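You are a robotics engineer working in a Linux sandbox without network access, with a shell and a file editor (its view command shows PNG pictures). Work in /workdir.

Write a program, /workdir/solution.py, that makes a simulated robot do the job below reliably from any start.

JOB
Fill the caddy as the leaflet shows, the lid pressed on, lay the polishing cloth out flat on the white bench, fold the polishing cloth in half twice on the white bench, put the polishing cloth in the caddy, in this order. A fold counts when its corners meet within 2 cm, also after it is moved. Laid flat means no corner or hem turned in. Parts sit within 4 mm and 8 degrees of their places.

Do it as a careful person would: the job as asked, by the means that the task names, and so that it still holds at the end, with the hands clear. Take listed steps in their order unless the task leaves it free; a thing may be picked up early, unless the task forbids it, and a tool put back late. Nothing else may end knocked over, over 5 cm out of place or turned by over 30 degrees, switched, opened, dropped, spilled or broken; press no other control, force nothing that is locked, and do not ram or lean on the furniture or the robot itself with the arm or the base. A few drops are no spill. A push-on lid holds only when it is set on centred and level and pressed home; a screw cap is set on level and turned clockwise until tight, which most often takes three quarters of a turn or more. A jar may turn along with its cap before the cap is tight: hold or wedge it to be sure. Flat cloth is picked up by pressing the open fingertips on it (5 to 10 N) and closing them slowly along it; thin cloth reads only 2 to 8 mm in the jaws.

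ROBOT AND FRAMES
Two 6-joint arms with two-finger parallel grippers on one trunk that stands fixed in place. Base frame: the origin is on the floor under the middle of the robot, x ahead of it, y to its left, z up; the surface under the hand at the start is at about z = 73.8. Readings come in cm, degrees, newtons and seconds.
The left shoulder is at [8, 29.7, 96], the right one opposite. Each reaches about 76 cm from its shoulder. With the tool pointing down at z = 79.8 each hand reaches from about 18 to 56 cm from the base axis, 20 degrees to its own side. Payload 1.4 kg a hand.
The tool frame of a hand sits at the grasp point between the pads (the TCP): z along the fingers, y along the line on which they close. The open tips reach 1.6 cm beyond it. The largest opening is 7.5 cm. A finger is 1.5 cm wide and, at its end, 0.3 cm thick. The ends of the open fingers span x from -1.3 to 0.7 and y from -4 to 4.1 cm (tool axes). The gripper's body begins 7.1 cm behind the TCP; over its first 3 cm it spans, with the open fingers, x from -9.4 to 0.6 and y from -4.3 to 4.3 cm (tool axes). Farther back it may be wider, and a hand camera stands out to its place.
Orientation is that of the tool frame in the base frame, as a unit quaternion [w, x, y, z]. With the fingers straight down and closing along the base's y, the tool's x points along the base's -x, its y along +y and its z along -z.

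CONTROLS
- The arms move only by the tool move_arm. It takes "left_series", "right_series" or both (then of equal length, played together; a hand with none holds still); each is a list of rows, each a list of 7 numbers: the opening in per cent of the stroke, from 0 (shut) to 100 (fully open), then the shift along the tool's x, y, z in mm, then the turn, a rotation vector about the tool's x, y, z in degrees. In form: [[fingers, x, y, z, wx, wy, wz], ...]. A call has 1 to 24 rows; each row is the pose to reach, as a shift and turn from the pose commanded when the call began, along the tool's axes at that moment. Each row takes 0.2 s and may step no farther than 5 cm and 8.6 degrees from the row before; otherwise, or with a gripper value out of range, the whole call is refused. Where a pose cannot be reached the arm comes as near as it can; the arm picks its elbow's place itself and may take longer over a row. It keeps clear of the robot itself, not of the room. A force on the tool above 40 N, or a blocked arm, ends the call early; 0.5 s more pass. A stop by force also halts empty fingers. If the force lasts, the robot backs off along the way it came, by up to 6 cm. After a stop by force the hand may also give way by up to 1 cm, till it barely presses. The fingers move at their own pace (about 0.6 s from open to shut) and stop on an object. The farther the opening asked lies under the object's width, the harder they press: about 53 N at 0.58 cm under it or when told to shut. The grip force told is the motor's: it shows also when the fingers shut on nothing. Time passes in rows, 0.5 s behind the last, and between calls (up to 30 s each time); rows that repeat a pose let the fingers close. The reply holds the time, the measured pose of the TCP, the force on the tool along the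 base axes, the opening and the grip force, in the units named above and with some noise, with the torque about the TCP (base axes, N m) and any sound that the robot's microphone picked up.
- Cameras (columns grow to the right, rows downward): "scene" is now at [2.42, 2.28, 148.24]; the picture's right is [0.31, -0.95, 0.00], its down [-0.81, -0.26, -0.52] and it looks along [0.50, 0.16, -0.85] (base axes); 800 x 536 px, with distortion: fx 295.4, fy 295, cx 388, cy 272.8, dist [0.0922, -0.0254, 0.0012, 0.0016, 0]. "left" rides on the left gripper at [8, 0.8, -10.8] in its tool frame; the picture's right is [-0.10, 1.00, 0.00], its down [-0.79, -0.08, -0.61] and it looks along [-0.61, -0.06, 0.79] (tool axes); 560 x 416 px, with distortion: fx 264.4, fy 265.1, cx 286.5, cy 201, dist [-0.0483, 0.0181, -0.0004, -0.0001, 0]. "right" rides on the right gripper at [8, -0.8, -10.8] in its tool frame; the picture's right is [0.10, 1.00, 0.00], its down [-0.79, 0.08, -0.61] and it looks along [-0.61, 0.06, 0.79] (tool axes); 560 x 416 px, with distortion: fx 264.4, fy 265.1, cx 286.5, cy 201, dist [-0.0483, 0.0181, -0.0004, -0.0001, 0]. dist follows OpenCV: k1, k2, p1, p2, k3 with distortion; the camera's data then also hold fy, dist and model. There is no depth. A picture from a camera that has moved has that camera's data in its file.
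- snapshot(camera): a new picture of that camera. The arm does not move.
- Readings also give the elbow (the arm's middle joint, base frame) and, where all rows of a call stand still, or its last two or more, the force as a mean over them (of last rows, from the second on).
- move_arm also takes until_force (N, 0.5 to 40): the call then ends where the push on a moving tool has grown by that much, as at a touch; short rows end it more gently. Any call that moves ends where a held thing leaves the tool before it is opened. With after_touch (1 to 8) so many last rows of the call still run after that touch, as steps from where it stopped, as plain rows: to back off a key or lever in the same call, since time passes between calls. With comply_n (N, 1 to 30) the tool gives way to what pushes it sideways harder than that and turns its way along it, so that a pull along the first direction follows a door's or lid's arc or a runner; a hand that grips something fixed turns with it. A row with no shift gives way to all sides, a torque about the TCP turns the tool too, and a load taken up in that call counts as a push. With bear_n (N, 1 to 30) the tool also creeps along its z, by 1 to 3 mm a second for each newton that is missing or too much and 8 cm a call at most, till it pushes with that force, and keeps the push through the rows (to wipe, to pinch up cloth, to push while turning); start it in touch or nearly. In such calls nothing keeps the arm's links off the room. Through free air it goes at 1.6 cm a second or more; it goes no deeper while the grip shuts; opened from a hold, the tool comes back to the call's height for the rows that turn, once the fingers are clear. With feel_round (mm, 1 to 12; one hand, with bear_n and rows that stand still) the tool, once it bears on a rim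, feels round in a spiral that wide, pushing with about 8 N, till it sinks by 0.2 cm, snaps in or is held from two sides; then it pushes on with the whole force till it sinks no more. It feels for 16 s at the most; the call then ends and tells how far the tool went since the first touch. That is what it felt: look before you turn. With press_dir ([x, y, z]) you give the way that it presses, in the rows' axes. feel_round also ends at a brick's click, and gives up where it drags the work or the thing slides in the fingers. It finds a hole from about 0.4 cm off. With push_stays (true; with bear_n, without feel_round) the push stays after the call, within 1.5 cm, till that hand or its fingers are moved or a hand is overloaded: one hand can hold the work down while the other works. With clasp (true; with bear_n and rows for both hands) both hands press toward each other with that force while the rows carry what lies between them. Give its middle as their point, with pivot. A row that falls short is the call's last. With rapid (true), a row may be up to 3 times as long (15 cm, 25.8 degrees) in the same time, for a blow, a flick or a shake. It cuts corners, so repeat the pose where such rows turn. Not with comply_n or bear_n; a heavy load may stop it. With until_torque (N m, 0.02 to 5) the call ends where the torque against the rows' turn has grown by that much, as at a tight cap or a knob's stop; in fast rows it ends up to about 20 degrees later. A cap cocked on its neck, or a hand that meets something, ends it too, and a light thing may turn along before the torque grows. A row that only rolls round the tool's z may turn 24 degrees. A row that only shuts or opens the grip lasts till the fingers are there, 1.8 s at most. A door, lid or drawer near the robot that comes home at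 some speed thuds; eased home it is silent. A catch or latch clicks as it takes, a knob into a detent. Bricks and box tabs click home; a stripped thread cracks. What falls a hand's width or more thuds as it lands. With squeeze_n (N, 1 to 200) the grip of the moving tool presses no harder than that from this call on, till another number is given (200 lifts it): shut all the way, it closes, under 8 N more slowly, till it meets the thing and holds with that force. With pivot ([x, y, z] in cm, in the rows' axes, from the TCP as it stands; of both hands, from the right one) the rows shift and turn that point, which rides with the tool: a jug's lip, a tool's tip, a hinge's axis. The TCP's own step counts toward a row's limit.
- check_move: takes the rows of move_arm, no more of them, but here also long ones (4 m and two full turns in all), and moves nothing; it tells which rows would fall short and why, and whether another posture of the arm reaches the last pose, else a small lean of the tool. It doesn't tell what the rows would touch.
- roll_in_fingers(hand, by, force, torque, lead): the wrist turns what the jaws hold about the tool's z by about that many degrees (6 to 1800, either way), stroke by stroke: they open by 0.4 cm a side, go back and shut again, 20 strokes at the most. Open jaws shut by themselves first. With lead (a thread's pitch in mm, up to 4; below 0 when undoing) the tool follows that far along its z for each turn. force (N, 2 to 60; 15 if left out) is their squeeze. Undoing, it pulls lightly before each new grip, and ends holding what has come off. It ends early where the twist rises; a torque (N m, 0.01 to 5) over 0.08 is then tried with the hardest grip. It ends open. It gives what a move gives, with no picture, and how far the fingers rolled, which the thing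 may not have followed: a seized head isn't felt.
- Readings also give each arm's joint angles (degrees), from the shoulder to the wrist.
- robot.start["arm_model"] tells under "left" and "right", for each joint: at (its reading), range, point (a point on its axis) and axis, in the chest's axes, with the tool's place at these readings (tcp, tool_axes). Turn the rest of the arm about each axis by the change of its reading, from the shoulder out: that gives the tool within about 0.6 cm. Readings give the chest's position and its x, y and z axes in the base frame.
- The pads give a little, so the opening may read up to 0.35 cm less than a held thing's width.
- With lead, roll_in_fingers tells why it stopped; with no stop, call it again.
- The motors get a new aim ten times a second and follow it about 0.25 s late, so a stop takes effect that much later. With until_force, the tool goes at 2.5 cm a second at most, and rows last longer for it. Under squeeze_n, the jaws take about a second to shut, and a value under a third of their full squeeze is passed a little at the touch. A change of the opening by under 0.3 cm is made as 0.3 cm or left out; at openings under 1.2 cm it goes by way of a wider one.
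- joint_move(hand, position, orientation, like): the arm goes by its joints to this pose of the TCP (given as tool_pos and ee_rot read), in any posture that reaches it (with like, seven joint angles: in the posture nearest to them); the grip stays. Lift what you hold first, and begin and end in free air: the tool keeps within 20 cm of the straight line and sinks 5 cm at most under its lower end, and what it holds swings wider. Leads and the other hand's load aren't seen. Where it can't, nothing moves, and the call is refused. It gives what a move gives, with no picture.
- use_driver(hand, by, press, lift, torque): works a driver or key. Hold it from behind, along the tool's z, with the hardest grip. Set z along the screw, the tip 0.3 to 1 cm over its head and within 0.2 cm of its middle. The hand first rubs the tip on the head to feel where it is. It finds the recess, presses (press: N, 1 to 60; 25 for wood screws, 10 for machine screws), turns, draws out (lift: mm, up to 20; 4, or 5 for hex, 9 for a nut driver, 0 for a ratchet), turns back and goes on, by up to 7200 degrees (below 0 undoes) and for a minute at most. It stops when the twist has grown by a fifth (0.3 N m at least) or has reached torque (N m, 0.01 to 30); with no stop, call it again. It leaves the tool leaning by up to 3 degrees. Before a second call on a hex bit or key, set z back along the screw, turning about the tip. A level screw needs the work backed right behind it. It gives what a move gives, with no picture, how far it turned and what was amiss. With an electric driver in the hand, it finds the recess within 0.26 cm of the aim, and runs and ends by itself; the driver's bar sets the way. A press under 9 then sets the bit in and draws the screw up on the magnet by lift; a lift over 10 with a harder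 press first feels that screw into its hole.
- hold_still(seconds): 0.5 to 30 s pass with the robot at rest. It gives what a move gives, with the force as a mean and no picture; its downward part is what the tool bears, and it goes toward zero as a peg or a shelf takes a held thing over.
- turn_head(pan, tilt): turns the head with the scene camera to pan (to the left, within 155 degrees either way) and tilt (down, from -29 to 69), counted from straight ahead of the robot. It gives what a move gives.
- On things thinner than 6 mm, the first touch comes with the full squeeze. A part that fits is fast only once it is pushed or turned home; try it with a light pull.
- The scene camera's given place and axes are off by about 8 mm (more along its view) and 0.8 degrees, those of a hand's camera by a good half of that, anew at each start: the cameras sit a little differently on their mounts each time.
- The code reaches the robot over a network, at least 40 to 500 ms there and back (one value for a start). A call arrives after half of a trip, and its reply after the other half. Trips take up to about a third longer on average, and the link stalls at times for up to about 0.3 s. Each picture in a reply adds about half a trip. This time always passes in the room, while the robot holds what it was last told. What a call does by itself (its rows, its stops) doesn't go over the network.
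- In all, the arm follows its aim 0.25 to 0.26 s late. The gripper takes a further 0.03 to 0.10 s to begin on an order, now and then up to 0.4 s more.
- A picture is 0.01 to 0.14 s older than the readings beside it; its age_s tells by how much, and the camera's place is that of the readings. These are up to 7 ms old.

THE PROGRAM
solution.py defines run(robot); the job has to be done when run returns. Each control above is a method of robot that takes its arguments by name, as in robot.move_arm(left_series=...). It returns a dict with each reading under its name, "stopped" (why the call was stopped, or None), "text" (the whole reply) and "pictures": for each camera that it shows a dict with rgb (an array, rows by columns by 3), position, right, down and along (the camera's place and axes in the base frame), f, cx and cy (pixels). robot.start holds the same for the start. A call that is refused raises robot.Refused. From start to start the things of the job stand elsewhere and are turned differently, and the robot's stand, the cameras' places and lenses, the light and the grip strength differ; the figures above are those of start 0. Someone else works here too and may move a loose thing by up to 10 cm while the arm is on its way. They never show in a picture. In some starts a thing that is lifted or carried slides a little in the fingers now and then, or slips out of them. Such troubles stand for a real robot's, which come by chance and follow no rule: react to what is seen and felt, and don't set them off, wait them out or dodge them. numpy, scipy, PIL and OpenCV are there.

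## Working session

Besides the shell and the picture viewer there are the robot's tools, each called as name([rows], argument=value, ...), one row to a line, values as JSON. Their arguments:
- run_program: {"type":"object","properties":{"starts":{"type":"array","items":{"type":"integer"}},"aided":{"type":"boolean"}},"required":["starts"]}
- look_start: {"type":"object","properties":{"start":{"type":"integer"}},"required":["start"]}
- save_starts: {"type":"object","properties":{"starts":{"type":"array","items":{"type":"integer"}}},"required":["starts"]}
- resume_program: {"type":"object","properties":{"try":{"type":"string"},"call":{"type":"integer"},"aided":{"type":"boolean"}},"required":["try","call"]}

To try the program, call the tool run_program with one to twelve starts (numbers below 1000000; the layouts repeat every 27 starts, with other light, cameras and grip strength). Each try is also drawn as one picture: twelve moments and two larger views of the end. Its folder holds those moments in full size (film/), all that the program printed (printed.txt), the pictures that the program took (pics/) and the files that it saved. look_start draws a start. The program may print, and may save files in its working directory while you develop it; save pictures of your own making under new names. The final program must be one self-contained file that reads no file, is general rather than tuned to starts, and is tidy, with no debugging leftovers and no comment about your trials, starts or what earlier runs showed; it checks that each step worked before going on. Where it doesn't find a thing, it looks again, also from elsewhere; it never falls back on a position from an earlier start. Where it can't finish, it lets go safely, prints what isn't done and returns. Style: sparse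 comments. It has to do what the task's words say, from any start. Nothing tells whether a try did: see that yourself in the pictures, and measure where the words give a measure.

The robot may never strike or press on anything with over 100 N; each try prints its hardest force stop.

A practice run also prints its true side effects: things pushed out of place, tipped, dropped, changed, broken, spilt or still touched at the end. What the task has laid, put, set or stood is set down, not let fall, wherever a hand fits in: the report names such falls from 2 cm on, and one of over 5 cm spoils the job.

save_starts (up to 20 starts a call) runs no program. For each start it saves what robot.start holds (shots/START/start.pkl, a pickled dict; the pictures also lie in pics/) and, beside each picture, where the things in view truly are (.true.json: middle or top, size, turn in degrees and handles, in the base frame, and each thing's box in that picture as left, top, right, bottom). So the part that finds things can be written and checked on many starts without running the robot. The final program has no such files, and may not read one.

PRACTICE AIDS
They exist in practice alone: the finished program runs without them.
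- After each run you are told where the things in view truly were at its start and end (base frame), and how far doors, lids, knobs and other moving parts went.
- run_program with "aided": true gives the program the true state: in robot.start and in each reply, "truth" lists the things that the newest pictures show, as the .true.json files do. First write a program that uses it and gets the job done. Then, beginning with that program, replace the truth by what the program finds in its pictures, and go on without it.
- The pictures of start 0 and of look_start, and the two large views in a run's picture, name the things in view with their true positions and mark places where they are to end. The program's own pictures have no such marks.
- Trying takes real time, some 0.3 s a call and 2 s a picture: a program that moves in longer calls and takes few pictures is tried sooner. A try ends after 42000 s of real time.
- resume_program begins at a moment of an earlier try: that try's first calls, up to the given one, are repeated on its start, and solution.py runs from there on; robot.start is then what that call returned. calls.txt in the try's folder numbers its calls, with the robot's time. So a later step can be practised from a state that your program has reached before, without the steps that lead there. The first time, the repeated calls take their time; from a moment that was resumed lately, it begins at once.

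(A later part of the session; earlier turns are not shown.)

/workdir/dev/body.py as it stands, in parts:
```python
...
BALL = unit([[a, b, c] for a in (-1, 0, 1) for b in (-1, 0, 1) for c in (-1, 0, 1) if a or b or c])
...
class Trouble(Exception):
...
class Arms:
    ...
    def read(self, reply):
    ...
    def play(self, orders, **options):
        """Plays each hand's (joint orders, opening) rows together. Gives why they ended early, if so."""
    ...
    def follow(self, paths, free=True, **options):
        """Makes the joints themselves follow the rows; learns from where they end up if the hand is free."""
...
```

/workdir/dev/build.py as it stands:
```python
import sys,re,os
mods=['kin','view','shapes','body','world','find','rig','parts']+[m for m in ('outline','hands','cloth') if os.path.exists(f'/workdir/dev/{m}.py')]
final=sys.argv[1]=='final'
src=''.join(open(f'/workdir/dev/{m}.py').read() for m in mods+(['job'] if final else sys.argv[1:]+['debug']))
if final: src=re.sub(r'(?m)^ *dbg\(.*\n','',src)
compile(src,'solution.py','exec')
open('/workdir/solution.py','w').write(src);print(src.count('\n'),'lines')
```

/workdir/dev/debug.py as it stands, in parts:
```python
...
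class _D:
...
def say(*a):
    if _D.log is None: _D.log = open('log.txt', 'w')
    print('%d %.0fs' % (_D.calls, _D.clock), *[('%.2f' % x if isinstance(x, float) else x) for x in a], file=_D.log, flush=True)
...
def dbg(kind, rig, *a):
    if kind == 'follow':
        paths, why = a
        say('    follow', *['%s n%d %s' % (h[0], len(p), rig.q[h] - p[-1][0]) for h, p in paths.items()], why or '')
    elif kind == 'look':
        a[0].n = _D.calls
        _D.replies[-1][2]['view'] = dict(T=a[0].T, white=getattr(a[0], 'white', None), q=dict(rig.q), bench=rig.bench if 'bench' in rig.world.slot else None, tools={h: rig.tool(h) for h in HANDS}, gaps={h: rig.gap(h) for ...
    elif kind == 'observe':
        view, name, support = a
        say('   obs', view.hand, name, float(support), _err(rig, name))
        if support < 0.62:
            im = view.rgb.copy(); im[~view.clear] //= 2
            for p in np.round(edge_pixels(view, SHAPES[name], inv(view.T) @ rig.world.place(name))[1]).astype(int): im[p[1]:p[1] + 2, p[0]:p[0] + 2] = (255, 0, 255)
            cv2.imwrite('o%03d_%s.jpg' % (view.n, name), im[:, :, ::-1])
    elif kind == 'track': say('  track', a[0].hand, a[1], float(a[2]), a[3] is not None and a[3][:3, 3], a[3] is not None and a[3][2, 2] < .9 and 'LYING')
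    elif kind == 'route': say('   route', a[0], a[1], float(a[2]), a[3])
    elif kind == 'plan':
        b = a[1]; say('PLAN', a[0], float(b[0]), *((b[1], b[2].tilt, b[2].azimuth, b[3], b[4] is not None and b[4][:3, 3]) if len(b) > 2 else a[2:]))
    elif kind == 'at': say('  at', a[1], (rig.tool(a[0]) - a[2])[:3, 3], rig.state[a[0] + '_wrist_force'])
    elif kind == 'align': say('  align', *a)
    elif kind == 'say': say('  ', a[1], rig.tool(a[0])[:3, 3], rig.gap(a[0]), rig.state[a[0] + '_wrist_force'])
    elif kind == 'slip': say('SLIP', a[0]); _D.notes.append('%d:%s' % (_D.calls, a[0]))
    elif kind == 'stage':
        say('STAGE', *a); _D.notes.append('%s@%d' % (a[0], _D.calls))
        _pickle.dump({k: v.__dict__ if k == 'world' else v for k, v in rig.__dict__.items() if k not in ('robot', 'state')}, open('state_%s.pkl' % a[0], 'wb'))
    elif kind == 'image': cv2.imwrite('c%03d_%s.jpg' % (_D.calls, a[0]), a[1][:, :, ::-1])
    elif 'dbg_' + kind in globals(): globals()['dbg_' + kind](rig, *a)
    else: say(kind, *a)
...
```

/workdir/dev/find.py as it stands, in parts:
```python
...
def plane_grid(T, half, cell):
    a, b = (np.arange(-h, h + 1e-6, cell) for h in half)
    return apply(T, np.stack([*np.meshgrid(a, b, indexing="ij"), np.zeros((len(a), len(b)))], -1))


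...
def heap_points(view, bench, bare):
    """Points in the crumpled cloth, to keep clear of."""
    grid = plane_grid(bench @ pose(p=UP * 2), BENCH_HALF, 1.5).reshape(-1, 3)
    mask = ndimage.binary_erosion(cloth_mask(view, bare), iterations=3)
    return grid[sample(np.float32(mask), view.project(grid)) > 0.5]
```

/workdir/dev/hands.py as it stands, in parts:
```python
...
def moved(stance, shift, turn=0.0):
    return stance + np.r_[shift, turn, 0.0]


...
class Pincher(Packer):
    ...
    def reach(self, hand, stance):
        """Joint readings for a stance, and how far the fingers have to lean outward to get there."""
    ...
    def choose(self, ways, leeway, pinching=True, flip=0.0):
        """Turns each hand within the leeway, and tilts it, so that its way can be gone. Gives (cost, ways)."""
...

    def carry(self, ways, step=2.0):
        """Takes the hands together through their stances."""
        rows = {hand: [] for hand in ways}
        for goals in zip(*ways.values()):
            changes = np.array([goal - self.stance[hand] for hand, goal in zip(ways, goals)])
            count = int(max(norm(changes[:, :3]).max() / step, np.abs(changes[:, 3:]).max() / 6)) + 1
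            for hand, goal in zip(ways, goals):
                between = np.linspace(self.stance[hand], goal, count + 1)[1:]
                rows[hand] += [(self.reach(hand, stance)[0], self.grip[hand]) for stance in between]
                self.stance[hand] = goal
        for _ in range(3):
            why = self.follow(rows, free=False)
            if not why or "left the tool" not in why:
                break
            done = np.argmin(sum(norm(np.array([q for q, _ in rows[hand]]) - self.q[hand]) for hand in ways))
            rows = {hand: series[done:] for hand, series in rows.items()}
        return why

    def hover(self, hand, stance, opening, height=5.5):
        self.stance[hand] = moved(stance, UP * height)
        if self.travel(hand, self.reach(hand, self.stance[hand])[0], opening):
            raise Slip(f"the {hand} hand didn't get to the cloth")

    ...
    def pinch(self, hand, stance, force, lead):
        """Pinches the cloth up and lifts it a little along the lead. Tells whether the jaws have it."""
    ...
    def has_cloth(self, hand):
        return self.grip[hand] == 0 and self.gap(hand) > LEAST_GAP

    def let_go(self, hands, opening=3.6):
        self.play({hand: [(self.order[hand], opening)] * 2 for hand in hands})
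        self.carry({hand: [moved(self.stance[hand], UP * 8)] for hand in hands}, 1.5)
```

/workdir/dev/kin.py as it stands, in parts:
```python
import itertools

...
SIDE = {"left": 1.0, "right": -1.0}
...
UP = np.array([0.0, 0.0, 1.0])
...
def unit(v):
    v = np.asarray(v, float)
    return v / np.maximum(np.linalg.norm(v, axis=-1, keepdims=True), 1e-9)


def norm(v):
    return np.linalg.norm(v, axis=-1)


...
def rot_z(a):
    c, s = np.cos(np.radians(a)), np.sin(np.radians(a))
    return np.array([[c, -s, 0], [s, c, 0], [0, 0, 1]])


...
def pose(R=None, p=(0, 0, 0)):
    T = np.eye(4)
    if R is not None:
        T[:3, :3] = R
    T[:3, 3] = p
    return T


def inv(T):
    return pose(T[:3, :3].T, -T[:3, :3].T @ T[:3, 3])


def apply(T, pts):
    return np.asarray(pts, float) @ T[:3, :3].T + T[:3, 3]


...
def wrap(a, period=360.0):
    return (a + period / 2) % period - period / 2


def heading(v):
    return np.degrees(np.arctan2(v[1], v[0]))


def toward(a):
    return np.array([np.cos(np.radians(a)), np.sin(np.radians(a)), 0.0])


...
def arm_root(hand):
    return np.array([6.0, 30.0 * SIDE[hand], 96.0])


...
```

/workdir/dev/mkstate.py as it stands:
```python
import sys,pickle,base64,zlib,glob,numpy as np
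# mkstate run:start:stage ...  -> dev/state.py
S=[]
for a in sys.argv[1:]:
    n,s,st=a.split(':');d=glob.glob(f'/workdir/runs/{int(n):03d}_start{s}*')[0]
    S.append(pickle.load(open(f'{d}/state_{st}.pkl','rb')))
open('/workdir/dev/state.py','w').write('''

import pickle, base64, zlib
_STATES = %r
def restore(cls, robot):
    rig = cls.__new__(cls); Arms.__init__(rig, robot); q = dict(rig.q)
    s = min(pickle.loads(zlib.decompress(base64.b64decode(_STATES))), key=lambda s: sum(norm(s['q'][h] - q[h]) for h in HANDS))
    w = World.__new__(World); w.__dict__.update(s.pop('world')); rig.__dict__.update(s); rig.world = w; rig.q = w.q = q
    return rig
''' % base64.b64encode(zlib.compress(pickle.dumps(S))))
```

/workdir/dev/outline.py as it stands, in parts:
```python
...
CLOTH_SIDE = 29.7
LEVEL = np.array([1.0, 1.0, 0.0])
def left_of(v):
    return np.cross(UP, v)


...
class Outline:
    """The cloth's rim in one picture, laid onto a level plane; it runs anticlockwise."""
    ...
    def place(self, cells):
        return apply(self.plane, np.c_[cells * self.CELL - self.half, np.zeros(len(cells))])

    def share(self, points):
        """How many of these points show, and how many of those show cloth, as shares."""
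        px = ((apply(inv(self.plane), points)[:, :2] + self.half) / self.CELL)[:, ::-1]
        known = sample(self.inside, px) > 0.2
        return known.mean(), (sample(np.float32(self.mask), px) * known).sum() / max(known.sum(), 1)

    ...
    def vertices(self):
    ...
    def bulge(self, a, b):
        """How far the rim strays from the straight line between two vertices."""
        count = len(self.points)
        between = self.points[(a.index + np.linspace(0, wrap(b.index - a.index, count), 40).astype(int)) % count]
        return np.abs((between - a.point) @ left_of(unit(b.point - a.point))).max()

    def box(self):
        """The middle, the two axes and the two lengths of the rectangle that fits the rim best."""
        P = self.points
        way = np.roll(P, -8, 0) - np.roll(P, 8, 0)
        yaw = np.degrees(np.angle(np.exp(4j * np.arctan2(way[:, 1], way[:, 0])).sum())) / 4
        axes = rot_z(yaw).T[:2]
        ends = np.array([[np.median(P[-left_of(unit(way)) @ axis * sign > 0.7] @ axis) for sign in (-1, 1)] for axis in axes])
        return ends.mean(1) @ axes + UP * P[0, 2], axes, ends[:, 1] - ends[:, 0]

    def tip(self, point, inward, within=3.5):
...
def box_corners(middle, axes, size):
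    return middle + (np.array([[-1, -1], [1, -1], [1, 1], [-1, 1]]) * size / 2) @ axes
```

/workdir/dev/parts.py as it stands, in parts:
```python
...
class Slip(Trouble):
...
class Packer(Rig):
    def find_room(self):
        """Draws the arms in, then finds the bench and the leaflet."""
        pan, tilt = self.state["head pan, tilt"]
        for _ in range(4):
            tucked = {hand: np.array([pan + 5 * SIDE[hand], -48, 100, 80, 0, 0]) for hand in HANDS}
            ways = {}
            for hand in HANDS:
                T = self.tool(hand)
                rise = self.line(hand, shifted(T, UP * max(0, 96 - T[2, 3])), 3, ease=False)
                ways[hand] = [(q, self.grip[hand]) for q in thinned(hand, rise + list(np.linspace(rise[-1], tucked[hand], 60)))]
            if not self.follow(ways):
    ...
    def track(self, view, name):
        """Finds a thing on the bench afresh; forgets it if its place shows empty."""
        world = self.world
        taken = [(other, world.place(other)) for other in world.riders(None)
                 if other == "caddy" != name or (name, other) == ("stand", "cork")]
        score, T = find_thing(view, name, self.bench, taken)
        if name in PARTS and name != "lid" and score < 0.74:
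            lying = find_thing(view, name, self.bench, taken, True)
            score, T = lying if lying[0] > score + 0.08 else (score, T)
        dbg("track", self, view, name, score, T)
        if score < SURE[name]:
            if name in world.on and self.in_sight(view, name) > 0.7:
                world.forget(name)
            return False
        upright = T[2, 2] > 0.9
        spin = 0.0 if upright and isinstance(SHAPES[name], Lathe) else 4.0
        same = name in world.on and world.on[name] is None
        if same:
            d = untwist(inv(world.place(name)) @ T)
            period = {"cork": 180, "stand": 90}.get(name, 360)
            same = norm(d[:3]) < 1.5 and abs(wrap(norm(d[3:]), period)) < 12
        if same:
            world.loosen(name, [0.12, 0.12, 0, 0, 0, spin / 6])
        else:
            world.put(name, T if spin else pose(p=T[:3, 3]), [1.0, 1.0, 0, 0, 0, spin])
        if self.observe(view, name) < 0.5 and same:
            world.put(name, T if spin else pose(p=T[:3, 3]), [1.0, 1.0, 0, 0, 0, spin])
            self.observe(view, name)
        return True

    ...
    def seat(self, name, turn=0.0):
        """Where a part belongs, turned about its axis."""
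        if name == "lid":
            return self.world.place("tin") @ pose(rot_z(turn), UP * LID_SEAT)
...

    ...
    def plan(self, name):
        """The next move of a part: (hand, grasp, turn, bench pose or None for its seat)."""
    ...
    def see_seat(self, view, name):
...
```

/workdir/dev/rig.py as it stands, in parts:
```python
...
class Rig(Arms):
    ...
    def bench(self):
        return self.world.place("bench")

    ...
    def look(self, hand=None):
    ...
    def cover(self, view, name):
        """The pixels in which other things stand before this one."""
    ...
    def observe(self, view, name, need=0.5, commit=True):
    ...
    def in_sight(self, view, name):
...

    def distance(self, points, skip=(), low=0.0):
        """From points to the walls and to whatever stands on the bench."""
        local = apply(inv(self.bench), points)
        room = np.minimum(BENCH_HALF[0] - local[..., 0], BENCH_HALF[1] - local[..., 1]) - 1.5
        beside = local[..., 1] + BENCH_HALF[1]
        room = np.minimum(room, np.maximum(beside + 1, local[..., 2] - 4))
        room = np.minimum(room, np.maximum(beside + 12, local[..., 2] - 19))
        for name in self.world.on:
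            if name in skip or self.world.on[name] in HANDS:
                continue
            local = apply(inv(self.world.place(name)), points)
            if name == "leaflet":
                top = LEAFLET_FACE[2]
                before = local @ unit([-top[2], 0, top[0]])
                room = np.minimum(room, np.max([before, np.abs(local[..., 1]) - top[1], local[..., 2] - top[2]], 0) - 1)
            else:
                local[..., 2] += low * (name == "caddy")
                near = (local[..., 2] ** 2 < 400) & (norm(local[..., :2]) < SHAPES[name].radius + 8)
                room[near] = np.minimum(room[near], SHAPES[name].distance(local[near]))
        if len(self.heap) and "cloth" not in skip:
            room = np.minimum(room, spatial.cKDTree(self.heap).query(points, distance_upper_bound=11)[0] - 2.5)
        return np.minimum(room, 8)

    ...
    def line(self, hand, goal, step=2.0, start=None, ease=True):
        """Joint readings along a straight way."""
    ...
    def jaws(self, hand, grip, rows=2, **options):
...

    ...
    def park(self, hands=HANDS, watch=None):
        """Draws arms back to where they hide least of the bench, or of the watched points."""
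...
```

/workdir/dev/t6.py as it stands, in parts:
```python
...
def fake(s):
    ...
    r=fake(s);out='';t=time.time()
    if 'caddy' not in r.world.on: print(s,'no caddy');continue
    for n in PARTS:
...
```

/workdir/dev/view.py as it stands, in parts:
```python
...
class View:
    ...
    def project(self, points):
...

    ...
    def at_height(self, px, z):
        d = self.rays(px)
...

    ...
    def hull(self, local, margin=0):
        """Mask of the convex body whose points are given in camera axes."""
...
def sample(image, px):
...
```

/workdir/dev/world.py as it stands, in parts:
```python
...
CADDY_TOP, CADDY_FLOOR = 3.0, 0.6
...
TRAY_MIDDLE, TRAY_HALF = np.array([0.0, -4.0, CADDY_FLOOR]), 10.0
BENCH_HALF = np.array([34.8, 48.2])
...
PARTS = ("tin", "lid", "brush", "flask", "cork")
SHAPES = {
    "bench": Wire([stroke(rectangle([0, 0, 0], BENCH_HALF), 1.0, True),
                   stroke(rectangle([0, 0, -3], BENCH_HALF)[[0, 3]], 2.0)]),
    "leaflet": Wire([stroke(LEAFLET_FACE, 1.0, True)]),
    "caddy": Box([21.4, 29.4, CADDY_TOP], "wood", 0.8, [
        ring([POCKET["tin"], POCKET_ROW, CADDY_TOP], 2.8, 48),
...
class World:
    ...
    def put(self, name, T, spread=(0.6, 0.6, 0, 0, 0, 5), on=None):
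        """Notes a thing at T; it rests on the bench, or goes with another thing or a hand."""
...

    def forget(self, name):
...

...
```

```bash
cd /workdir/dev && cat > cloth.py <<'E'


# ---------------------------------------------------------------- laying out and folding

HANG = 37.0
FOLDS = (SimpleNamespace(aside=1.0, inside=0.2, opening=4.0, force=5, rise=9.0, short=2.5, low=1.0, smooth=0.0),
         SimpleNamespace(aside=6.0, inside=2.4, opening=3.6, force=8, rise=7.0, short=4.2, low=1.3, smooth=7.0))


class Folder(Pincher):
    def __init__(self, robot):
        super().__init__(robot)
        self.stance, self.released = {}, []

    # Seeing

    def see_cloth(self):
        """The cloth's outline on the bench, from the head."""
        zone = self.bench @ pose(p=[-12, 0, 0.1])
        self.park(watch=plane_grid(zone @ pose(p=[0, 16, 0]), (22, 30), 4).reshape(-1, 3))
        pan, tilt = self.state["head pan, tilt"]
        for turn in (0, 15, -15):
            if turn:
                self.read(self.robot.turn_head(pan=pan + turn, tilt=tilt))
            view = self.look()
            for name in ("caddy", "stand"):
                if name not in self.world.on or self.observe(view, name, 0.6) < 0.35:
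                    self.track(view, name)
            bare = ~view.hull(apply(inv(view.T) @ self.world.place("caddy"), SHAPES["caddy"].corners), 2)
            outline = Outline(view, zone, (27, 49), bare)
            if outline.area > 30:
                self.heap = heap_points(view, self.bench, bare)
                return outline
        raise Trouble("the cloth wasn't found")

    def close_look(self, hand, point):
        view = self.look(hand)
        for name in ("caddy", "stand"):
            if name in self.world.on and self.in_sight(view, name) > 0.7:
                self.observe(view, name, 0.65)
        outline = Outline(view, pose(self.bench[:3, :3], self.grounded(point) + UP * 0.15), (12, 12), ~self.cover(view, "bench"))
        dbg("close", self, view, outline)
        return outline

    def grounded(self, point):
        return np.r_[point[:2], self.world.level]

    def crowding(self, points):
        """How badly cloth at these points would lie."""
        inside = apply(inv(self.bench), points)[:, 0].min() + BENCH_HALF[0]
        return (max(0, 4.5 - self.distance(points + UP, ["cloth"]).min()) / 1.5) ** 2 + max(0, 2.5 - inside) ** 2

    def find_site(self):
        """Where to lay the cloth so that each hand reaches two corners; x is the way from the robot."""
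        def cost(T):
            total = self.crowding(apply(T, square)) + (heading(T[:3, 0]) / 70) ** 2
            for hand in HANDS:
                corners = apply(T, np.array([[-1, SIDE[hand], 0], [1, SIDE[hand], 0]]) * 13.5)
                far = norm((corners - arm_root(hand)) * LEVEL)
                wall = BENCH_HALF[1] - apply(inv(self.bench), corners)[:, 1]
                total += (np.maximum([(far - 50) / 9, (far - 66) / 1.5, (28 - far) / 4, (16 - wall) / 5], 0) ** 2).sum()
            return total

        square = plane_grid(pose(), [CLOTH_SIDE / 2] * 2, CLOTH_SIDE / 10).reshape(-1, 3)
        spots = plane_grid(pose(p=[-13, 19, 0]), (6, 12), 1.5).reshape(-1, 3)
        return min((self.bench @ pose(rot_z(turn), spot) for spot in spots for turn in range(-30, 111, 10)), key=cost)

    # Laying out

    def take(self, hand, stance, find, inward, opening, force):
        """Pinches the cloth where a close look shows it to be. Gives the stance used."""
        self.hover(hand, stance, opening)
        for attempt in range(3):
            found = find(self.close_look(hand, stance[:3]))
            if found is None:
                raise Slip("the cloth wasn't where it had been seen")
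            found = moved(found, inward * 0.35 * attempt)
            if self.pinch(hand, found, force + 2 * attempt, inward * 1.5):
                return found
            self.jaws(hand, opening)
            self.carry({hand: [moved(found, UP * 5.5)]})
        raise Slip("the cloth wasn't gripped")

    def take_tip(self, hand, stance, tip):
        def find(outline):
            point = outline.tip(tip.point, tip.inward)
            if point is not None:
                return moved(stance, (point - tip.point) * LEVEL)
            return stance if outline.share(stance[:3] + BALL)[1] > 0.3 else None

        self.take(hand, stance, find, tip.inward, 4.5, 5)

    def lift_ways(self, tips, middle):
        """Ways from tips of the cloth up to over the site, with the hands abreast there."""
        points = {hand: self.grounded(tip.point + tip.inward * 1.9) for hand, tip in tips.items()}
        between = np.mean(list(points.values()), 0)
        turn = wrap(heading(self.site[:3, 1]) - heading(points["left"] - between)) if len(tips) == 2 else 0.0
        stages = ((between, 0, 0), (0.5 * (between + middle), 20, 0.3), (self.site[:3, 3], HANG + 7 * (len(tips) == 1), 1))
        return {hand: [np.r_[self.grounded(at) + UP * height + rot_z(share * turn) @ (point - between),
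                             heading(tips[hand].inward) + share * turn] for at, height, share in stages]
                for hand, point in points.items()}

    def best_hold(self, outline, luck):
        """The tips to lift the cloth by: best of all two free corners with a straight hem between them."""
        tips = [tip for tip in outline.vertices() if apply(inv(self.bench), tip.point + tip.inward * 1.9)[0] > 0.5 - BENCH_HALF[0]]
        worth = {}
        for tip in tips:
            before = [square for point, square in self.released if norm(point - tip.point) < 5]
            tip.square = max([tip.square] + [0.6 * square for square in before])
            worth[tip] = tip.square - 0.3 * bool(before) + luck()
        holds = [(worth[tip] - 0.7, {hand: tip}) for tip in tips for hand in HANDS]
        for a, b in itertools.permutations(tips, 2):
            span = norm(a.point - b.point) / CLOTH_SIDE
            if span > 0.4:
                hem = min(span, 1) * (0.5 + max(a.square, b.square)) / (1 + (outline.bulge(a, b) / 1.5) ** 2)
                holds.append((worth[a] + worth[b] + (hem if span < 1.07 else -1.0), {"left": a, "right": b}))
        best = (-np.inf, None, None)
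        for value, hold in sorted(holds, key=lambda entry: -entry[0]):
            if value > best[0]:
                cost, ways = self.choose(self.lift_ways(hold, outline.points.mean(0)), 90)
                dbg("hold", self, value, cost, hold)
                if value - 0.06 * cost > best[0]:
                    best = (value - 0.06 * cost, hold, ways)
        if best[1] is None:
            raise Trouble("no hand reaches the cloth")
        return best[1:]

    def stretch(self):
        """Moves the hands apart till the cloth holds them back."""
        def spans():
            return (norm(self.stance["left"][:3] - self.stance["right"][:3]), norm(self.tips("left") - self.tips("right")))

        def widen(by):
            self.carry({hand: [moved(self.stance[hand], self.site[:3, 1] * SIDE[hand] * by / 2)] for hand in HANDS})

        asked, got = spans()
        while asked - got < 1.7 and got < 41 and all(map(self.has_cloth, HANDS)):
            widen(1.6)
            asked, got = spans()
        dbg("stretch", self, asked, got)
        widen(got - 0.8 - asked)

    def lay(self, facing, sense):
        """Lowers the hanging cloth while drawing it along, so that it trails out flat."""
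        middle, across = self.site[:3, 3], self.site[:3, 1]
        both = len(facing) == 2
        half = norm(self.stance["left"][:3] - self.stance["right"][:3]) / 2 if both else 0.0
        length = 28.0 if both else 38.0
        trials = []
        for turn in [90 - 90 * sense] if both else range(0, 360, 30):
            way = rot_z(turn) @ self.site[:3, 0]
            for aside, run in itertools.product((0, 3, -3, 6, -6), (0, -3, -6)):
                end = middle + way * (length / 2 - 0.5 + run) + across * aside
                strip = plane_grid(pose(rot_z(heading(way)), end - way * (length / 2 - 0.5)), (length / 2, max(half + 1, 6)), 1)
                cost = self.crowding(strip.reshape(-1, 3)) + (aside / 4) ** 2 + (run / 2) ** 2 - 2 * abs(way @ across)
                trials += [(cost + (8 - drag) / 2, way, end, drag) for drag in (8, 4, 0)]
        best = (np.inf, None)
        for cost, way, end, drag in sorted(trials, key=lambda trial: trial[0]):
            if cost + 3 < best[0]:
                profile = ((length + drag, length + 6), (length + drag - 2, length), (8, 5), (3, 1.5), (0, 0.8))
                ways = {}
                for hand, offset in facing.items():
                    out = across * SIDE[hand] * both
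                    azimuth = self.stance[hand][3] + wrap(heading(-way - out) + offset - self.stance[hand][3])
                    ways[hand] = [np.r_[end + out * half - way * back + UP * z, azimuth] for back, z in profile]
                strain, ways = self.choose(ways, 90 if both else 180, pinching=False)
                if cost + strain < best[0]:
                    best = (cost + strain, ways)
        dbg("lay", self, *best)
        if best[1] is None:
            raise Slip("there is no way to lay the cloth")
        self.carry(best[1])
        self.let_go(list(facing))

    def spread(self, outline, luck):
        """Lifts the cloth by one or two tips and lays it down again, more open than before."""
        hold, ways = self.best_hold(outline, luck)
        self.released = [(tip.point, 0.0) for tip in hold.values()]
        for hand in sorted(hold, key=lambda hand: -hold[hand].square):
            self.take_tip(hand, ways[hand][0], hold[hand])
        self.carry({hand: way[1:] for hand, way in ways.items()})
        sense = 0
        if len(hold) == 2:
            self.stretch()
            a, b = hold["left"].point, hold["right"].point
            sense = np.sign((outline.points.mean(0) - a) @ left_of(a - b))
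        facing = {hand: ways[hand][0][3] - heading(tip.inward) for hand, tip in hold.items() if self.has_cloth(hand)}
        if not facing:
            raise Slip("the cloth has slipped")
        self.park([hand for hand in hold if hand not in facing])
        self.lay(facing, sense)
        self.released = [(self.stance[hand][:3], hold[hand].square) for hand in facing]

    # Folding

    def fold_ways(self, style, way, holds):
        """Each hand's arc from its corner to the one that it is to meet."""
        ways = {}
        for hand, (corner, mate, along) in holds.items():
            start = self.grounded(corner) + along * style.aside + way * style.inside
            end = self.grounded(mate) + along * style.aside - way * style.short + UP * style.low
            lifted = start + way * 1.5 + UP * 2
            arc = [lifted + (end - lifted) * (1 - np.cos(t)) / 2 + UP * style.rise * np.sin(t) for t in np.linspace(0, np.pi, 8)[1:]]
            ways[hand] = [np.r_[point, heading(along)] for point in [start] + arc]
        return ways

    def plan_fold(self, outline, sides):
        middle, axes, size = outline.box()
        best = (np.inf,)
        for k, sign in itertools.product((0, 1), (1, -1)):
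            way = axes[k] * sign
            if sides and abs(way @ sides[0]) > 0.7:
                continue
            for side in (axes[1 - k], -axes[1 - k]):
                if not sides:
                    teams = [{"left": side, "right": -side}]
                else:
                    teams = [{hand: side} for hand in HANDS if side @ sides[0] > 0]
                for team in teams:
                    holds = {hand: (*(middle + out * size[1 - k] / 2 + way * size[k] * t for t in (-0.5, 0.5)), -out)
                             for hand, out in team.items()}
                    cost, ways = self.choose(self.fold_ways(FOLDS[len(sides)], way, holds), 24, flip=1.0 * (not sides))
                    cost += (max(0, norm((middle + way * size[k] / 2 - arm_root("right")) * LEVEL) - 50) / 8) ** 2 * bool(sides)
                    dbg("foldplan", self, way, list(team), cost, ways)
                    if cost < best[0]:
                        best = (cost, way, holds, ways)
        if np.isinf(best[0]):
            raise OutOfReach("the cloth lies badly for folding")
        return best[1:]

    def by_corner(self, outline, stance, corner, legs):
        """The stance, gone along with a corner to where the outline shows that."""
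        found = outline.corner(corner, legs)
        dbg("corner", self, outline, corner, found)
        if found is None:
            return None
        turn = wrap(heading(found[1][0]) - heading(legs[0]))
        return moved(stance, (found[0] + rot_z(turn) @ (stance[:3] - corner) - stance[:3]) * LEVEL)

    def fold(self, outline, sides):
        """Folds the cloth in half. Gives the side on which the hems meet."""
        style = FOLDS[len(sides)]
        way, holds, ways = self.plan_fold(outline, sides)
        for hand, (corner, _, along) in holds.items():
            self.take(hand, ways[hand][0], lambda seen: self.by_corner(seen, ways[hand][0], corner, (along, way)),
                      way, style.opening, style.force)
        self.carry({hand: ways[hand][1:6] for hand in holds}, 1.5, free=True)
        for hand, (_, mate, along) in holds.items():
            end = self.by_corner(self.close_look(hand, mate), ways[hand][-1], mate, (along, -way))
            if end is not None:
                ways[hand] += end - ways[hand][-1]
        self.carry({hand: ways[hand][6:] for hand in holds}, 1.0, free=True)
        self.carry({hand: ways[hand][-1:] for hand in holds}, free=True)
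        dbg("down", self, holds, way)
        self.play({hand: [(self.order[hand], style.opening)] * 2 for hand in holds})
        if style.smooth:
            self.carry({hand: [moved(self.stance[hand], way * style.smooth - UP * 0.2)] for hand in holds}, 0.7)
        self.let_go(list(holds), style.opening)
        dbg("folded", self, holds, way, sides)
        return way

    def stow(self, outline, sides):
        """Carries the folded cloth by its open edge and draws it out flat in the tray."""
        middle, axes, size = outline.box()
        k = np.argmax(np.abs(axes @ sides[1]))
        side, out = axes[1 - k] * np.sign(axes[1 - k] @ sides[0]), axes[k] * np.sign(axes[k] @ sides[1])
        corner = self.grounded(middle + (side * size[1 - k] + out * size[k]) / 2)
        start = corner - side * 6.0 - out * 3.8

        def path(quarter):
            caddy = self.world.place("caddy")
            way = caddy[:3, :3] @ toward(90 * quarter)
            turn = wrap(heading(way) - heading(out))
            end = apply(caddy, TRAY_MIDDLE) + rot_z(turn) @ (start - self.grounded(middle))
            return ([np.r_[point, heading(side)] for point in (start, start - out * 5 + UP * 15, start - out * 5 + UP * 25)]
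                    + [np.r_[end - way * back + UP * z, heading(side) + turn] for back, z in ((11, 25), (9.5, 10), (2.5, 5), (0, 1))])

        cost, ways, quarter = min(((*self.choose({hand: path(quarter)}, 40), quarter)
                                   for hand in HANDS for quarter in range(4)), key=lambda plan: plan[0])
        dbg("stowplan", self, cost, quarter, ways)
        if ways is None:
            raise OutOfReach("the folded cloth can't be brought to the caddy")
        (hand, way), = ways.items()
        self.take(hand, way[0], lambda seen: self.by_corner(seen, way[0], corner, (-side, -out)), -out, 5.0, 10)
        self.carry({hand: way[1:4]}, free=True)
        view = self.look(hand)
        if not self.see_seat(view, None) and not self.track(view, "caddy"):
            self.track(self.look(), "caddy")
        way[:, :3] = np.array(path(quarter))[:, :3]
        self.carry({hand: way[3:]}, 1.2)
        self.let_go([hand], 5.0)

    def put_down(self):
        """After a mishap: lowers what the hands hold of the cloth onto the bench."""
        hands = [hand for hand in HANDS if self.has_cloth(hand)]
        if hands:
            self.carry({hand: [np.r_[self.grounded(self.stance[hand]) + UP * 1.5, self.stance[hand][3:]]] for hand in hands})
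            self.let_go(hands)

    def pack_cloth(self):
        """Takes the cloth on, step by step, from whatever state it is seen in."""
        sides, lays, astray, dice = [], 0, False, np.random.default_rng(0)
        for _ in range(40):
            outline = self.see_cloth()
            dbg("cloth", self, outline, sides)
            while sides and outline.flaw(sides) > 1:
                sides.pop()
            try:
                if astray or (not sides and outline.flaw(sides) > 1 + 0.03 * lays):
                    self.site = self.find_site()
                    sides, lays, astray = [], lays + 1, False
                    self.spread(outline, lambda: dice.normal(0, 0.03 * min(lays, 10)))
                elif len(sides) < 2:
                    sides.append(self.fold(outline, sides))
                else:
                    return self.stow(outline, sides)
            except Slip as slip:
                dbg("slip", self, slip)
                astray = isinstance(slip, OutOfReach)
                self.put_down()
        raise Trouble("the cloth isn't folded")


class OutOfReach(Slip):
    pass
E
sed -i 's/^import itertools$/import itertools\nfrom types import SimpleNamespace/' kin.py
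python - <<'E'
import re
s=open('hands.py').read()
s=s.replace("def carry(self, ways, step=2.0):","def carry(self, ways, step=2.0, free=False):").replace("why = self.follow(rows, free=False)","why = self.follow(rows, free)")
open('hands.py','w').write(s)
s=open('parts.py').read()
s=s.replace("if name in world.on and self.in_sight(view, name) > 0.7:\n                world.forget(name)","if name in PARTS and name in world.on and self.in_sight(view, name) > 0.7:\n                world.forget(name)")
open('parts.py','w').write(s)
s=open('outline.py').read()
s=s.replace('''        ends = np.array([[np.median(P[-left_of(unit(way)) @ axis * sign > 0.7] @ axis) for sign in (-1, 1)] for axis in axes])
        return ends.mean(1) @ axes + UP * P[0, 2], axes, ends[:, 1] - ends[:, 0]
''','''        facing = -left_of(unit(way)) @ axes.T
        ends = np.array([[np.median(P[faces >= min(0.7, faces.max())] @ axis) for faces in (-along, along)]
                         for axis, along in zip(axes, facing.T)])
        return ends.mean(1) @ axes + UP * P[0, 2], axes, ends[:, 1] - ends[:, 0]

    def flaw(self, sides):
        """Over 1 if this isn't the flat cloth, halved once toward each of the sides."""
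        middle, axes, size = self.box()
        halved = np.array([any(abs(axis @ side) > 0.7 for side in sides) for axis in axes])
        wrong = np.abs(size - np.where(halved, CLOTH_SIDE / 2, CLOTH_SIDE)).max()
        lack = spatial.distance.cdist(box_corners(middle, axes, size), self.points).min(1).max()
        stray = np.abs((np.abs((self.points - middle) @ axes.T) - size / 2).max(1)).max()
        self.measures = (size, lack, stray)
        return max(wrong / 0.9, lack / 1.4, stray / 1.4) / (1 + 0.5 * len(sides))
''')
open('outline.py','w').write(s)
E
cat > cdbg.py <<'E'


def _DL(rig, p):
    a = apply(inv(rig.bench), p); return np.round(np.stack([a[..., 0] + BENCH_HALF[0], BENCH_HALF[1] - a[..., 1], a[..., 2]], -1), 1)
def _corners(rig):
    c = _D.truth.get('polishing cloth')
    if not c or 'own_corners' not in c: return None
    return np.array(c['own_corners']) + apply(rig.world.place('caddy'), UP * 1.5) - _D.truth['caddy']['centre']
def _meet(P):
    D = spatial.distance.cdist(P, P)
    return 'MEET pairs %s all %.1f' % (min([D[0, 1], D[2, 3]], [D[0, 3], D[1, 2]], key=max) * np.ones(2), D.max())
def dbg_cloth(rig, o, sides):
    v = _D.view; S = 6
    d, l = np.meshgrid(np.arange(47, -3, -1 / S), np.arange(-1, 64, 1 / S), indexing='ij')
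    im = sample(v.rgb, v.project(apply(rig.bench, np.stack([d - BENCH_HALF[0], BENCH_HALF[1] - l, 0 * d], -1))))
    def px(p): a = _DL(rig, v.at_height(v.project(p), rig.world.level)); return np.array([int((a[1] + 1) * S), int((47 - a[0]) * S)])
    for t in o.vertices(): cv2.putText(im, '%.0f' % (100 * t.square), tuple(px(t.point - t.inward * 2) + [-8, 4]), 0, 0.45, (255, 0, 0), 1)
    P = _corners(rig); f = o.flaw(sides)
    for k, p in enumerate(P if P is not None else []):
        cv2.circle(im, tuple(px(p)), 2, (0, 0, 255), -1); cv2.putText(im, str(k), tuple(px(p) + [3, -3]), 0, 0.4, (0, 0, 255), 1)
    dbg('image', rig, 'top', im)
    say('CLOTH', len(sides), 'area %.2f' % (o.area / CLOTH_SIDE ** 2), 'flaw', float(f), *[np.round(m, 1) for m in o.measures], *(('open', _D.truth['polishing cloth']['lies_open'], _meet(P) if sides else '') if P is not None else ()))
    if f < 1.3 or not getattr(_D, 'once', 0): _D.once = 1; dbg('stage', rig, 's%d' % _D.calls); _D.notes.pop()
    _D.notes.append('%s%.0f' % ('aFG'[len(sides)], 100 * o.area / CLOTH_SIDE ** 2))
def dbg_close(rig, v, o): o.view = v
def dbg_corner(rig, o, corner, found):
    im = sample(o.view.rgb, o.view.project(plane_grid(o.plane, o.half, o.CELL)))
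    def px(p): return tuple(np.round((apply(inv(o.plane), p)[:2] + o.half) / o.CELL).astype(int)[::-1].tolist())
    cv2.circle(im, px(corner), 2, (255, 0, 0), -1); P = _corners(rig)
    if found is not None:
        for leg in found[1]: cv2.line(im, px(found[0]), px(found[0] + 6 * leg), (0, 0, 255), 1)
        say('  corner', (found[0] - corner)[:2], 'err', '' if P is None else (found[0] - P[np.argmin(norm(P - found[0]))]) @ found[1].T)
    else: say('  corner NONE')
    cv2.imwrite('k%03d.jpg' % _D.calls, im[::-1, ::-1, ::-1])
def dbg_hold(rig, value, cost, hold): say('  hold', float(value), float(cost), *['%s %s %.2f' % (h[0], _DL(rig, t.point)[:2], t.square) for h, t in hold.items()])
def _ways(rig, ways): return ['%s %s>%s roll %.0f>%.0f tilt %d lean %s' % (h[0], _DL(rig, w[0, :3])[:2], _DL(rig, w[-1, :3])[:2], *[s[3] - heading(s[:3] - arm_root(h)) for s in w[[0, -1]]], w[0, 4], rig.reach(h, w[-1])[1]) for h, w in (ways or {}).items()]
def dbg_lay(rig, cost, ways): say('  lay', float(cost), *_ways(rig, ways))
def dbg_foldplan(rig, way, team, cost, ways):
    if ways: say('  foldplan', float(cost), *_ways(rig, ways))
def dbg_stowplan(rig, cost, quarter, ways): say('  stowplan', float(cost), quarter, *_ways(rig, ways))
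def dbg_down(rig, holds, way):
    for h, (c, m, along) in holds.items():
        rig.look(h); P = _corners(rig); A = np.array([way, along, UP])
        say('  down', h, 'miss', A @ (rig.tips(h) - rig.stance[h][:3]), *([] if P is None else [np.round(A @ (p - rig.tips(h)), 1) for p in P if norm(p - m) < 10]))
def dbg_folded(rig, holds, way, sides):
    for h, (c, m, along) in holds.items():
        rig.look(h); P = _corners(rig); A = np.array([way, along, UP])
        if P is not None: say('  folded', h, *[np.round(A @ (p - rig.grounded(rig.stance[h])), 1) for p in P if norm(p - m) < 10])
E
sed -i "s/        a\[0\].n = _D.calls/        a[0].n = _D.calls; _D.view = a[0]/" debug.py
sed -i "s/sys.argv\[1:\]+\['debug'\]/sys.argv[1:]+['cdbg','debug']/" build.py
cat > t10.py <<'E'
from t6 import *
import lib
np.set_printoptions(precision=1,suppress=True)
exec(open('cdbg.py').read())
class Sq:
    def __init__(s,m,ax,sz): s.b=(m,np.array(ax),np.array(sz,float))
    def box(s): return s.b
class Done(Exception): pass
def dbg(k,r,*a):
    global out
    if k=='lay': out+=' lay %.1f'%a[0]+(' run%d'%norm((a[1]['left'][0]-a[1]['left'][-1])[:2]) if a[1] else '');raise Done
    if k=='stowplan': out+=' | stow %.1f %s'%(a[0],_ways(r,a[2]) if V else '');raise Done
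    if k=='foldplan': costs.append(a[2])
lib.dbg=dbg
V=sys.argv[1]=='v'
for s in map(int,sys.argv[2:]):
    r=fake(s);r.__class__=Folder;r.heap=r.heap[:0];t=time.time()
    if 'caddy' not in r.world.on: print(s,'no caddy');continue
    for n in PARTS: r.world.put(n,r.seat(n),on='caddy')
    S=r.site=r.find_site();out='%d L%s R%s site %s %d'%(s,*[_DL(r,arm_root(h))[:2].astype(int) for h in HANDS],_DL(r,S[:3,3])[:2],round(heading((inv(r.bench)@S)[:3,0])))
    for sense in (1,-1):
        r.stance={h:np.r_[apply(S,[0,13*SIDE[h],37]),heading(S[:3,0])+45*SIDE[h]*sense,0] for h in HANDS}
        try: r.lay({h:90+90*sense for h in HANDS},sense)
        except Done: pass
    try:
        m,ax,sz=S[:3,3],S[:3,:2].T,np.array([29.7,29.7]);sides=[]
        for k in range(2):
            costs=[];way,holds,ways=r.plan_fold(Sq(m,ax,sz),sides);out+=' | fold %.1f %s'%(min(costs),_ways(r,ways) if V else [r.reach(h,w[-1])[1] for h,w in ways.items()])
            m=m+way*7.4;sz=np.where(np.abs(ax@way)>.7,14.8,sz);sides.append(way)
        r.stow(Sq(m,ax,sz),sides)
    except Done: pass
    except Slip as e: out+=' '+str(e)
    print(out,'%.0fs'%(time.time()-t))
E
python t10.py v 6 26; python t10.py q $(seq 0 26)
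```

```text
6 L[-24  18] R[-12  76] site [17.3 36.7] 0 lay 0.2 run36 lay 0.3 run36 | fold 0.1 ['l [ 2.6 22.9]>[29.6 22.8] roll -80>-85 tilt 12 lean 4', 'r [ 2.6 50.6]>[29.6 50.6] roll 29>58 tilt 0 lean 0'] | fold 0.2 ['l [26.1 24.2]>[26.1 47.4] roll 7>30 tilt 12 lean 12'] | stow inf [] 7s
26 L[-52  25] R[-3 60] site [17.3 33.7] 90 lay 6.0 run28 lay 3.4 run36 the cloth lies badly for folding 8s
0 L[-14  30] R[-23  89] site [21.8 35.2] -20 lay 2.3 run36 lay 0.5 run36 | fold 1.4 [3, 14] | fold 1.6 [0] | stow inf  8s
1 L[-20  19] R[-25  79] site [17.3 36.7] 0 lay 0.7 run36 lay 0.4 run35 | fold 0.4 [0, 21] | fold 1.0 [2] | stow inf  7s
2 L[-36  21] R[-4 72] site [17.3 39.7] 90 lay 2.4 run36 lay 0.6 run35 | fold 0.9 [29, 0] | fold 0.1 [0] | stow inf  6s
3 L[-22  22] R[-16  81] site [17.3 39.7] 0 lay 0.2 run36 lay 0.3 run36 | fold 0.1 [0, 2] | fold 0.1 [7] | stow inf  7s
4 L[-20  20] R[-15  79] site [18.8 39.7] 0 lay 0.2 run36 lay 0.3 run36 | fold 0.1 [0, 1] | fold 0.1 [8] | stow inf  7s
5 L[-19  21] R[-12  81] site [20.3 39.7] 0 lay 0.2 run36 lay 0.3 run36 | fold 0.1 [1, 0] | fold 0.1 [7] | stow inf  7s
6 L[-24  18] R[-12  76] site [17.3 36.7] 0 lay 0.2 run36 lay 0.3 run36 | fold 0.1 [4, 0] | fold 0.2 [12] | stow inf  7s
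7 L[-16  20] R[-25  80] site [21.8 35.2] -20 lay 0.8 run36 lay 0.4 run36 | fold 0.7 [5, 16] | fold 0.7 [0] | stow inf  7s
8 L[-18  15] R[-20  75] site [20.3 36.7] -10 lay 0.3 run36 lay 0.3 run35 | fold 0.1 [3, 4] | fold 0.1 [7] | stow inf  6s
9 L[-28  16] R[-19  75] site [17.3 38.2] 0 lay 0.4 run36 lay 0.3 run36 | fold 0.3 [15, 2] | fold 0.4 [13] | stow inf  6s
10 L[-26  18] R[-10  76] site [17.3 33.7] 0 lay 0.3 run36 lay 0.3 run35 | fold 0.1 [7, 0] | fold 0.2 [11] | stow inf  7s
11 L[-26  20] R[-13  78] site [17.3 38.2] 0 lay 0.3 run36 lay 0.3 run36 | fold 0.1 [7, 1] | fold 0.2 [14] | stow inf  6s
12 L[-21  21] R[-28  80] site [17.3 39.7] 0 lay 0.9 run36 lay 0.4 run36 | fold 0.6 [0, 25] | fold 1.5 [6] | stow inf  7s
13 L[-11  23] R[-22  82] site [21.8 35.2] -20 lay 0.9 run36 lay 0.4 run35 | fold 0.9 [0, 12] | fold 0.4 [0] | stow inf  8s
14 L[-24  20] R[-20  80] site [17.3 39.7] 0 lay 0.3 run36 lay 0.3 run36 | fold 0.1 [4, 7] | fold 0.2 [11] | stow inf  7s
15 L[-17  16] R[-18  76] site [20.3 36.7] -10 lay 0.3 run36 lay 0.3 run36 | fold 0.1 [1, 1] | fold 0.1 [4] | stow inf  8s
16 L[-10  20] R[-25  78] site [21.8 35.2] -20 lay 0.7 run36 lay 0.3 run36 | fold 0.6 [0, 15] | fold 0.5 [0] | stow inf  8s
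17 L[-37  27] R[-30  87] site [15.8 41.2] 0 lay 2.8 run36 lay 1.6 run36 | fold 1.5 [27, 26] | fold 2.8 [8] | stow inf  6s
18 L[-46  21] R[-11  70] site [17.3 39.7] 90 lay 2.5 run36 lay 0.7 run36 | fold 2.2 [0, 0] | fold 0.0 [0] | stow inf  6s
19 L[-19  16] R[-13  75] site [18.8 39.7] 0 lay 0.1 run36 lay 0.2 run36 | fold 0.1 [0, 0] | fold 0.1 [10] | stow inf  7s
20 L[-22  18] R[-23  78] site [17.3 39.7] 0 lay 0.4 run36 lay 0.3 run36 | fold 0.2 [1, 12] | fold 0.3 [11] | stow inf  6s
21 L[-16  18] R[-20  78] site [20.3 36.7] -10 lay 0.4 run36 lay 0.3 run36 | fold 0.1 [0, 7] | fold 0.1 [0] | stow inf  7s
22 L[-22  15] R[-14  75] site [17.3 38.2] 0 lay 0.2 run36 lay 0.2 run36 | fold 0.1 [0, 0] | fold 0.2 [12] | stow inf  8s
23 L[-8 16] R[-14  75] site [23.3 32.2] -30 lay 1.2 run36 lay 1.6 run35 | fold 0.9 [0, 0] | fold 0.0 [0] | stow inf  10s
24 L[-15  21] R[-17  81] site [21.8 35.2] -20 lay 0.4 run36 lay 0.3 run36 | fold 0.5 [0, 2] | fold 0.0 [3] | stow inf  9s
25 L[-16  27] R[-31  85] site [21.8 35.2] -30 lay 3.5 run36 lay 1.4 run36 | fold 1.5 [6, 16] | fold 2.3 [0] | stow inf  8s
26 L[-52  25] R[-3 60] site [17.3 33.7] 90 lay 6.0 run28 lay 3.4 run36 the cloth lies badly for folding 8s
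```

```bash
cd /workdir/dev && python - <<'E'
s=open('rig.py').read()
s=s.replace('''                local[..., 2] += low * (name == "caddy")
''','''                if name == "caddy":
                    in_tray = TRAY_HALF - np.abs(local - TRAY_MIDDLE)[..., :2].max(-1)
                    local[..., 2] += low + np.clip(in_tray, 0, CADDY_TOP - CADDY_FLOOR)
''')
open('rig.py','w').write(s)
E
python t10.py v 6 0 18 17 | cut -d'|' -f4
cat > c1.py <<'E'


def run(robot):
    rig = restore(Folder, robot)
    rig.__dict__.setdefault("stance", {}); rig.__dict__.setdefault("released", [])
    rig.pack_cloth()
    rig.park(); rig.look(); say('END', _meet(_corners(rig)))
E
cat >> cdbg.py <<'E'
_cloth = dbg_cloth
def dbg_cloth(rig, o, sides):
    _cloth(rig, o, sides); _D.n = getattr(_D, 'n', 0) + 1
    if _D.n > globals().get('MAXN', 99): raise KeyError('enough')
E
echo "MAXN = 9" >> c1.py
python mkstate.py 11:6:filled 11:3:filled 11:7:filled && python build.py state c1
```

```text
 stow 0.0 ['r [26.1 47.7]>[23.4 77.1] roll -37>96 tilt 0 lean 0'] 7s
 stow 0.1 ['l [26.3 48.5]>[11.5 79.2] roll 5>-28 tilt 12 lean 4'] 7s
 stow 0.0 ['r [ 6.3 48.5]>[19.8 76.3] roll 39>-5 tilt 0 lean 0'] 6s
 stow 0.9 ['r [24.6 52.2]>[23.4 83. ] roll -32>2 tilt 46 lean 0'] 7s
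2435 lines
```

resume_program(try="011_start7", call=193, aided=true)

```text
start 7: the program ran to its end; ended at 788 s after 236 calls; force stops 0; side effects: none; picture: runs/028_start7/film.png
truly, at the start (base frame, cm): caddy middle [53.3, -23.3, 76.4], turned -96.0 degrees; beeswax tin middle [61.7, 17.6, 77.1], turned 18.0 degrees; round wax brush middle [64.2, 10.0, 80.4], turned 146.0 degrees; small oil flask middle [54.2, 3.0, 79.1], turned -13.0 degrees; cork block middle [45.8, 9.5, 77.3], turned -10.0 degrees; tin lid middle [53.8, 25.2, 75.5], turned -84.0 degrees; polishing cloth middle [39.6, 37.1, 77.3], its own corners [[42.9, 33.4, 75.0], [48.8, 41.9, 75.8], [41.4, 41.6, 79.3], [27.8, 36.1, 75.1]], 20% lying open; white bench top [61.0, 10.1, 75.0], turned -82.0 degrees; caddy top [49.3, -22.9, 75.5], turned -96.0 degrees; brush stand middle [56.0, -3.8, 76.1], turned -82.0 degrees
truly, at the end (base frame, cm): caddy middle [53.3, -23.3, 76.4], turned -96.0 degrees; beeswax tin middle [64.7, -17.2, 77.7], turned -47.0 degrees; round wax brush middle [64.2, -22.4, 81.0], turned 71.0 degrees; small oil flask middle [63.9, -26.9, 79.7], turned 11.0 degrees; cork block middle [63.2, -32.2, 77.9], turned -96.0 degrees; tin lid middle [64.7, -17.2, 79.6], turned -148.0 degrees; polishing cloth middle [42.4, 21.2, 75.6], its own corners [[56.3, 33.9, 75.1], [52.1, 5.1, 75.6], [31.1, 13.6, 75.0], [36.0, 35.6, 75.0]], 74% lying open; white bench top [61.0, 10.1, 75.0], turned -82.0 degrees; caddy top [49.3, -22.9, 75.5], turned -96.0 degrees; brush stand middle [56.0, -3.8, 76.1], turned -82.0 degrees
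KeyError: 'enough'
a20 a42 a76 a93 a93 a89 a90 a83 a80 a73 real 1083s
```

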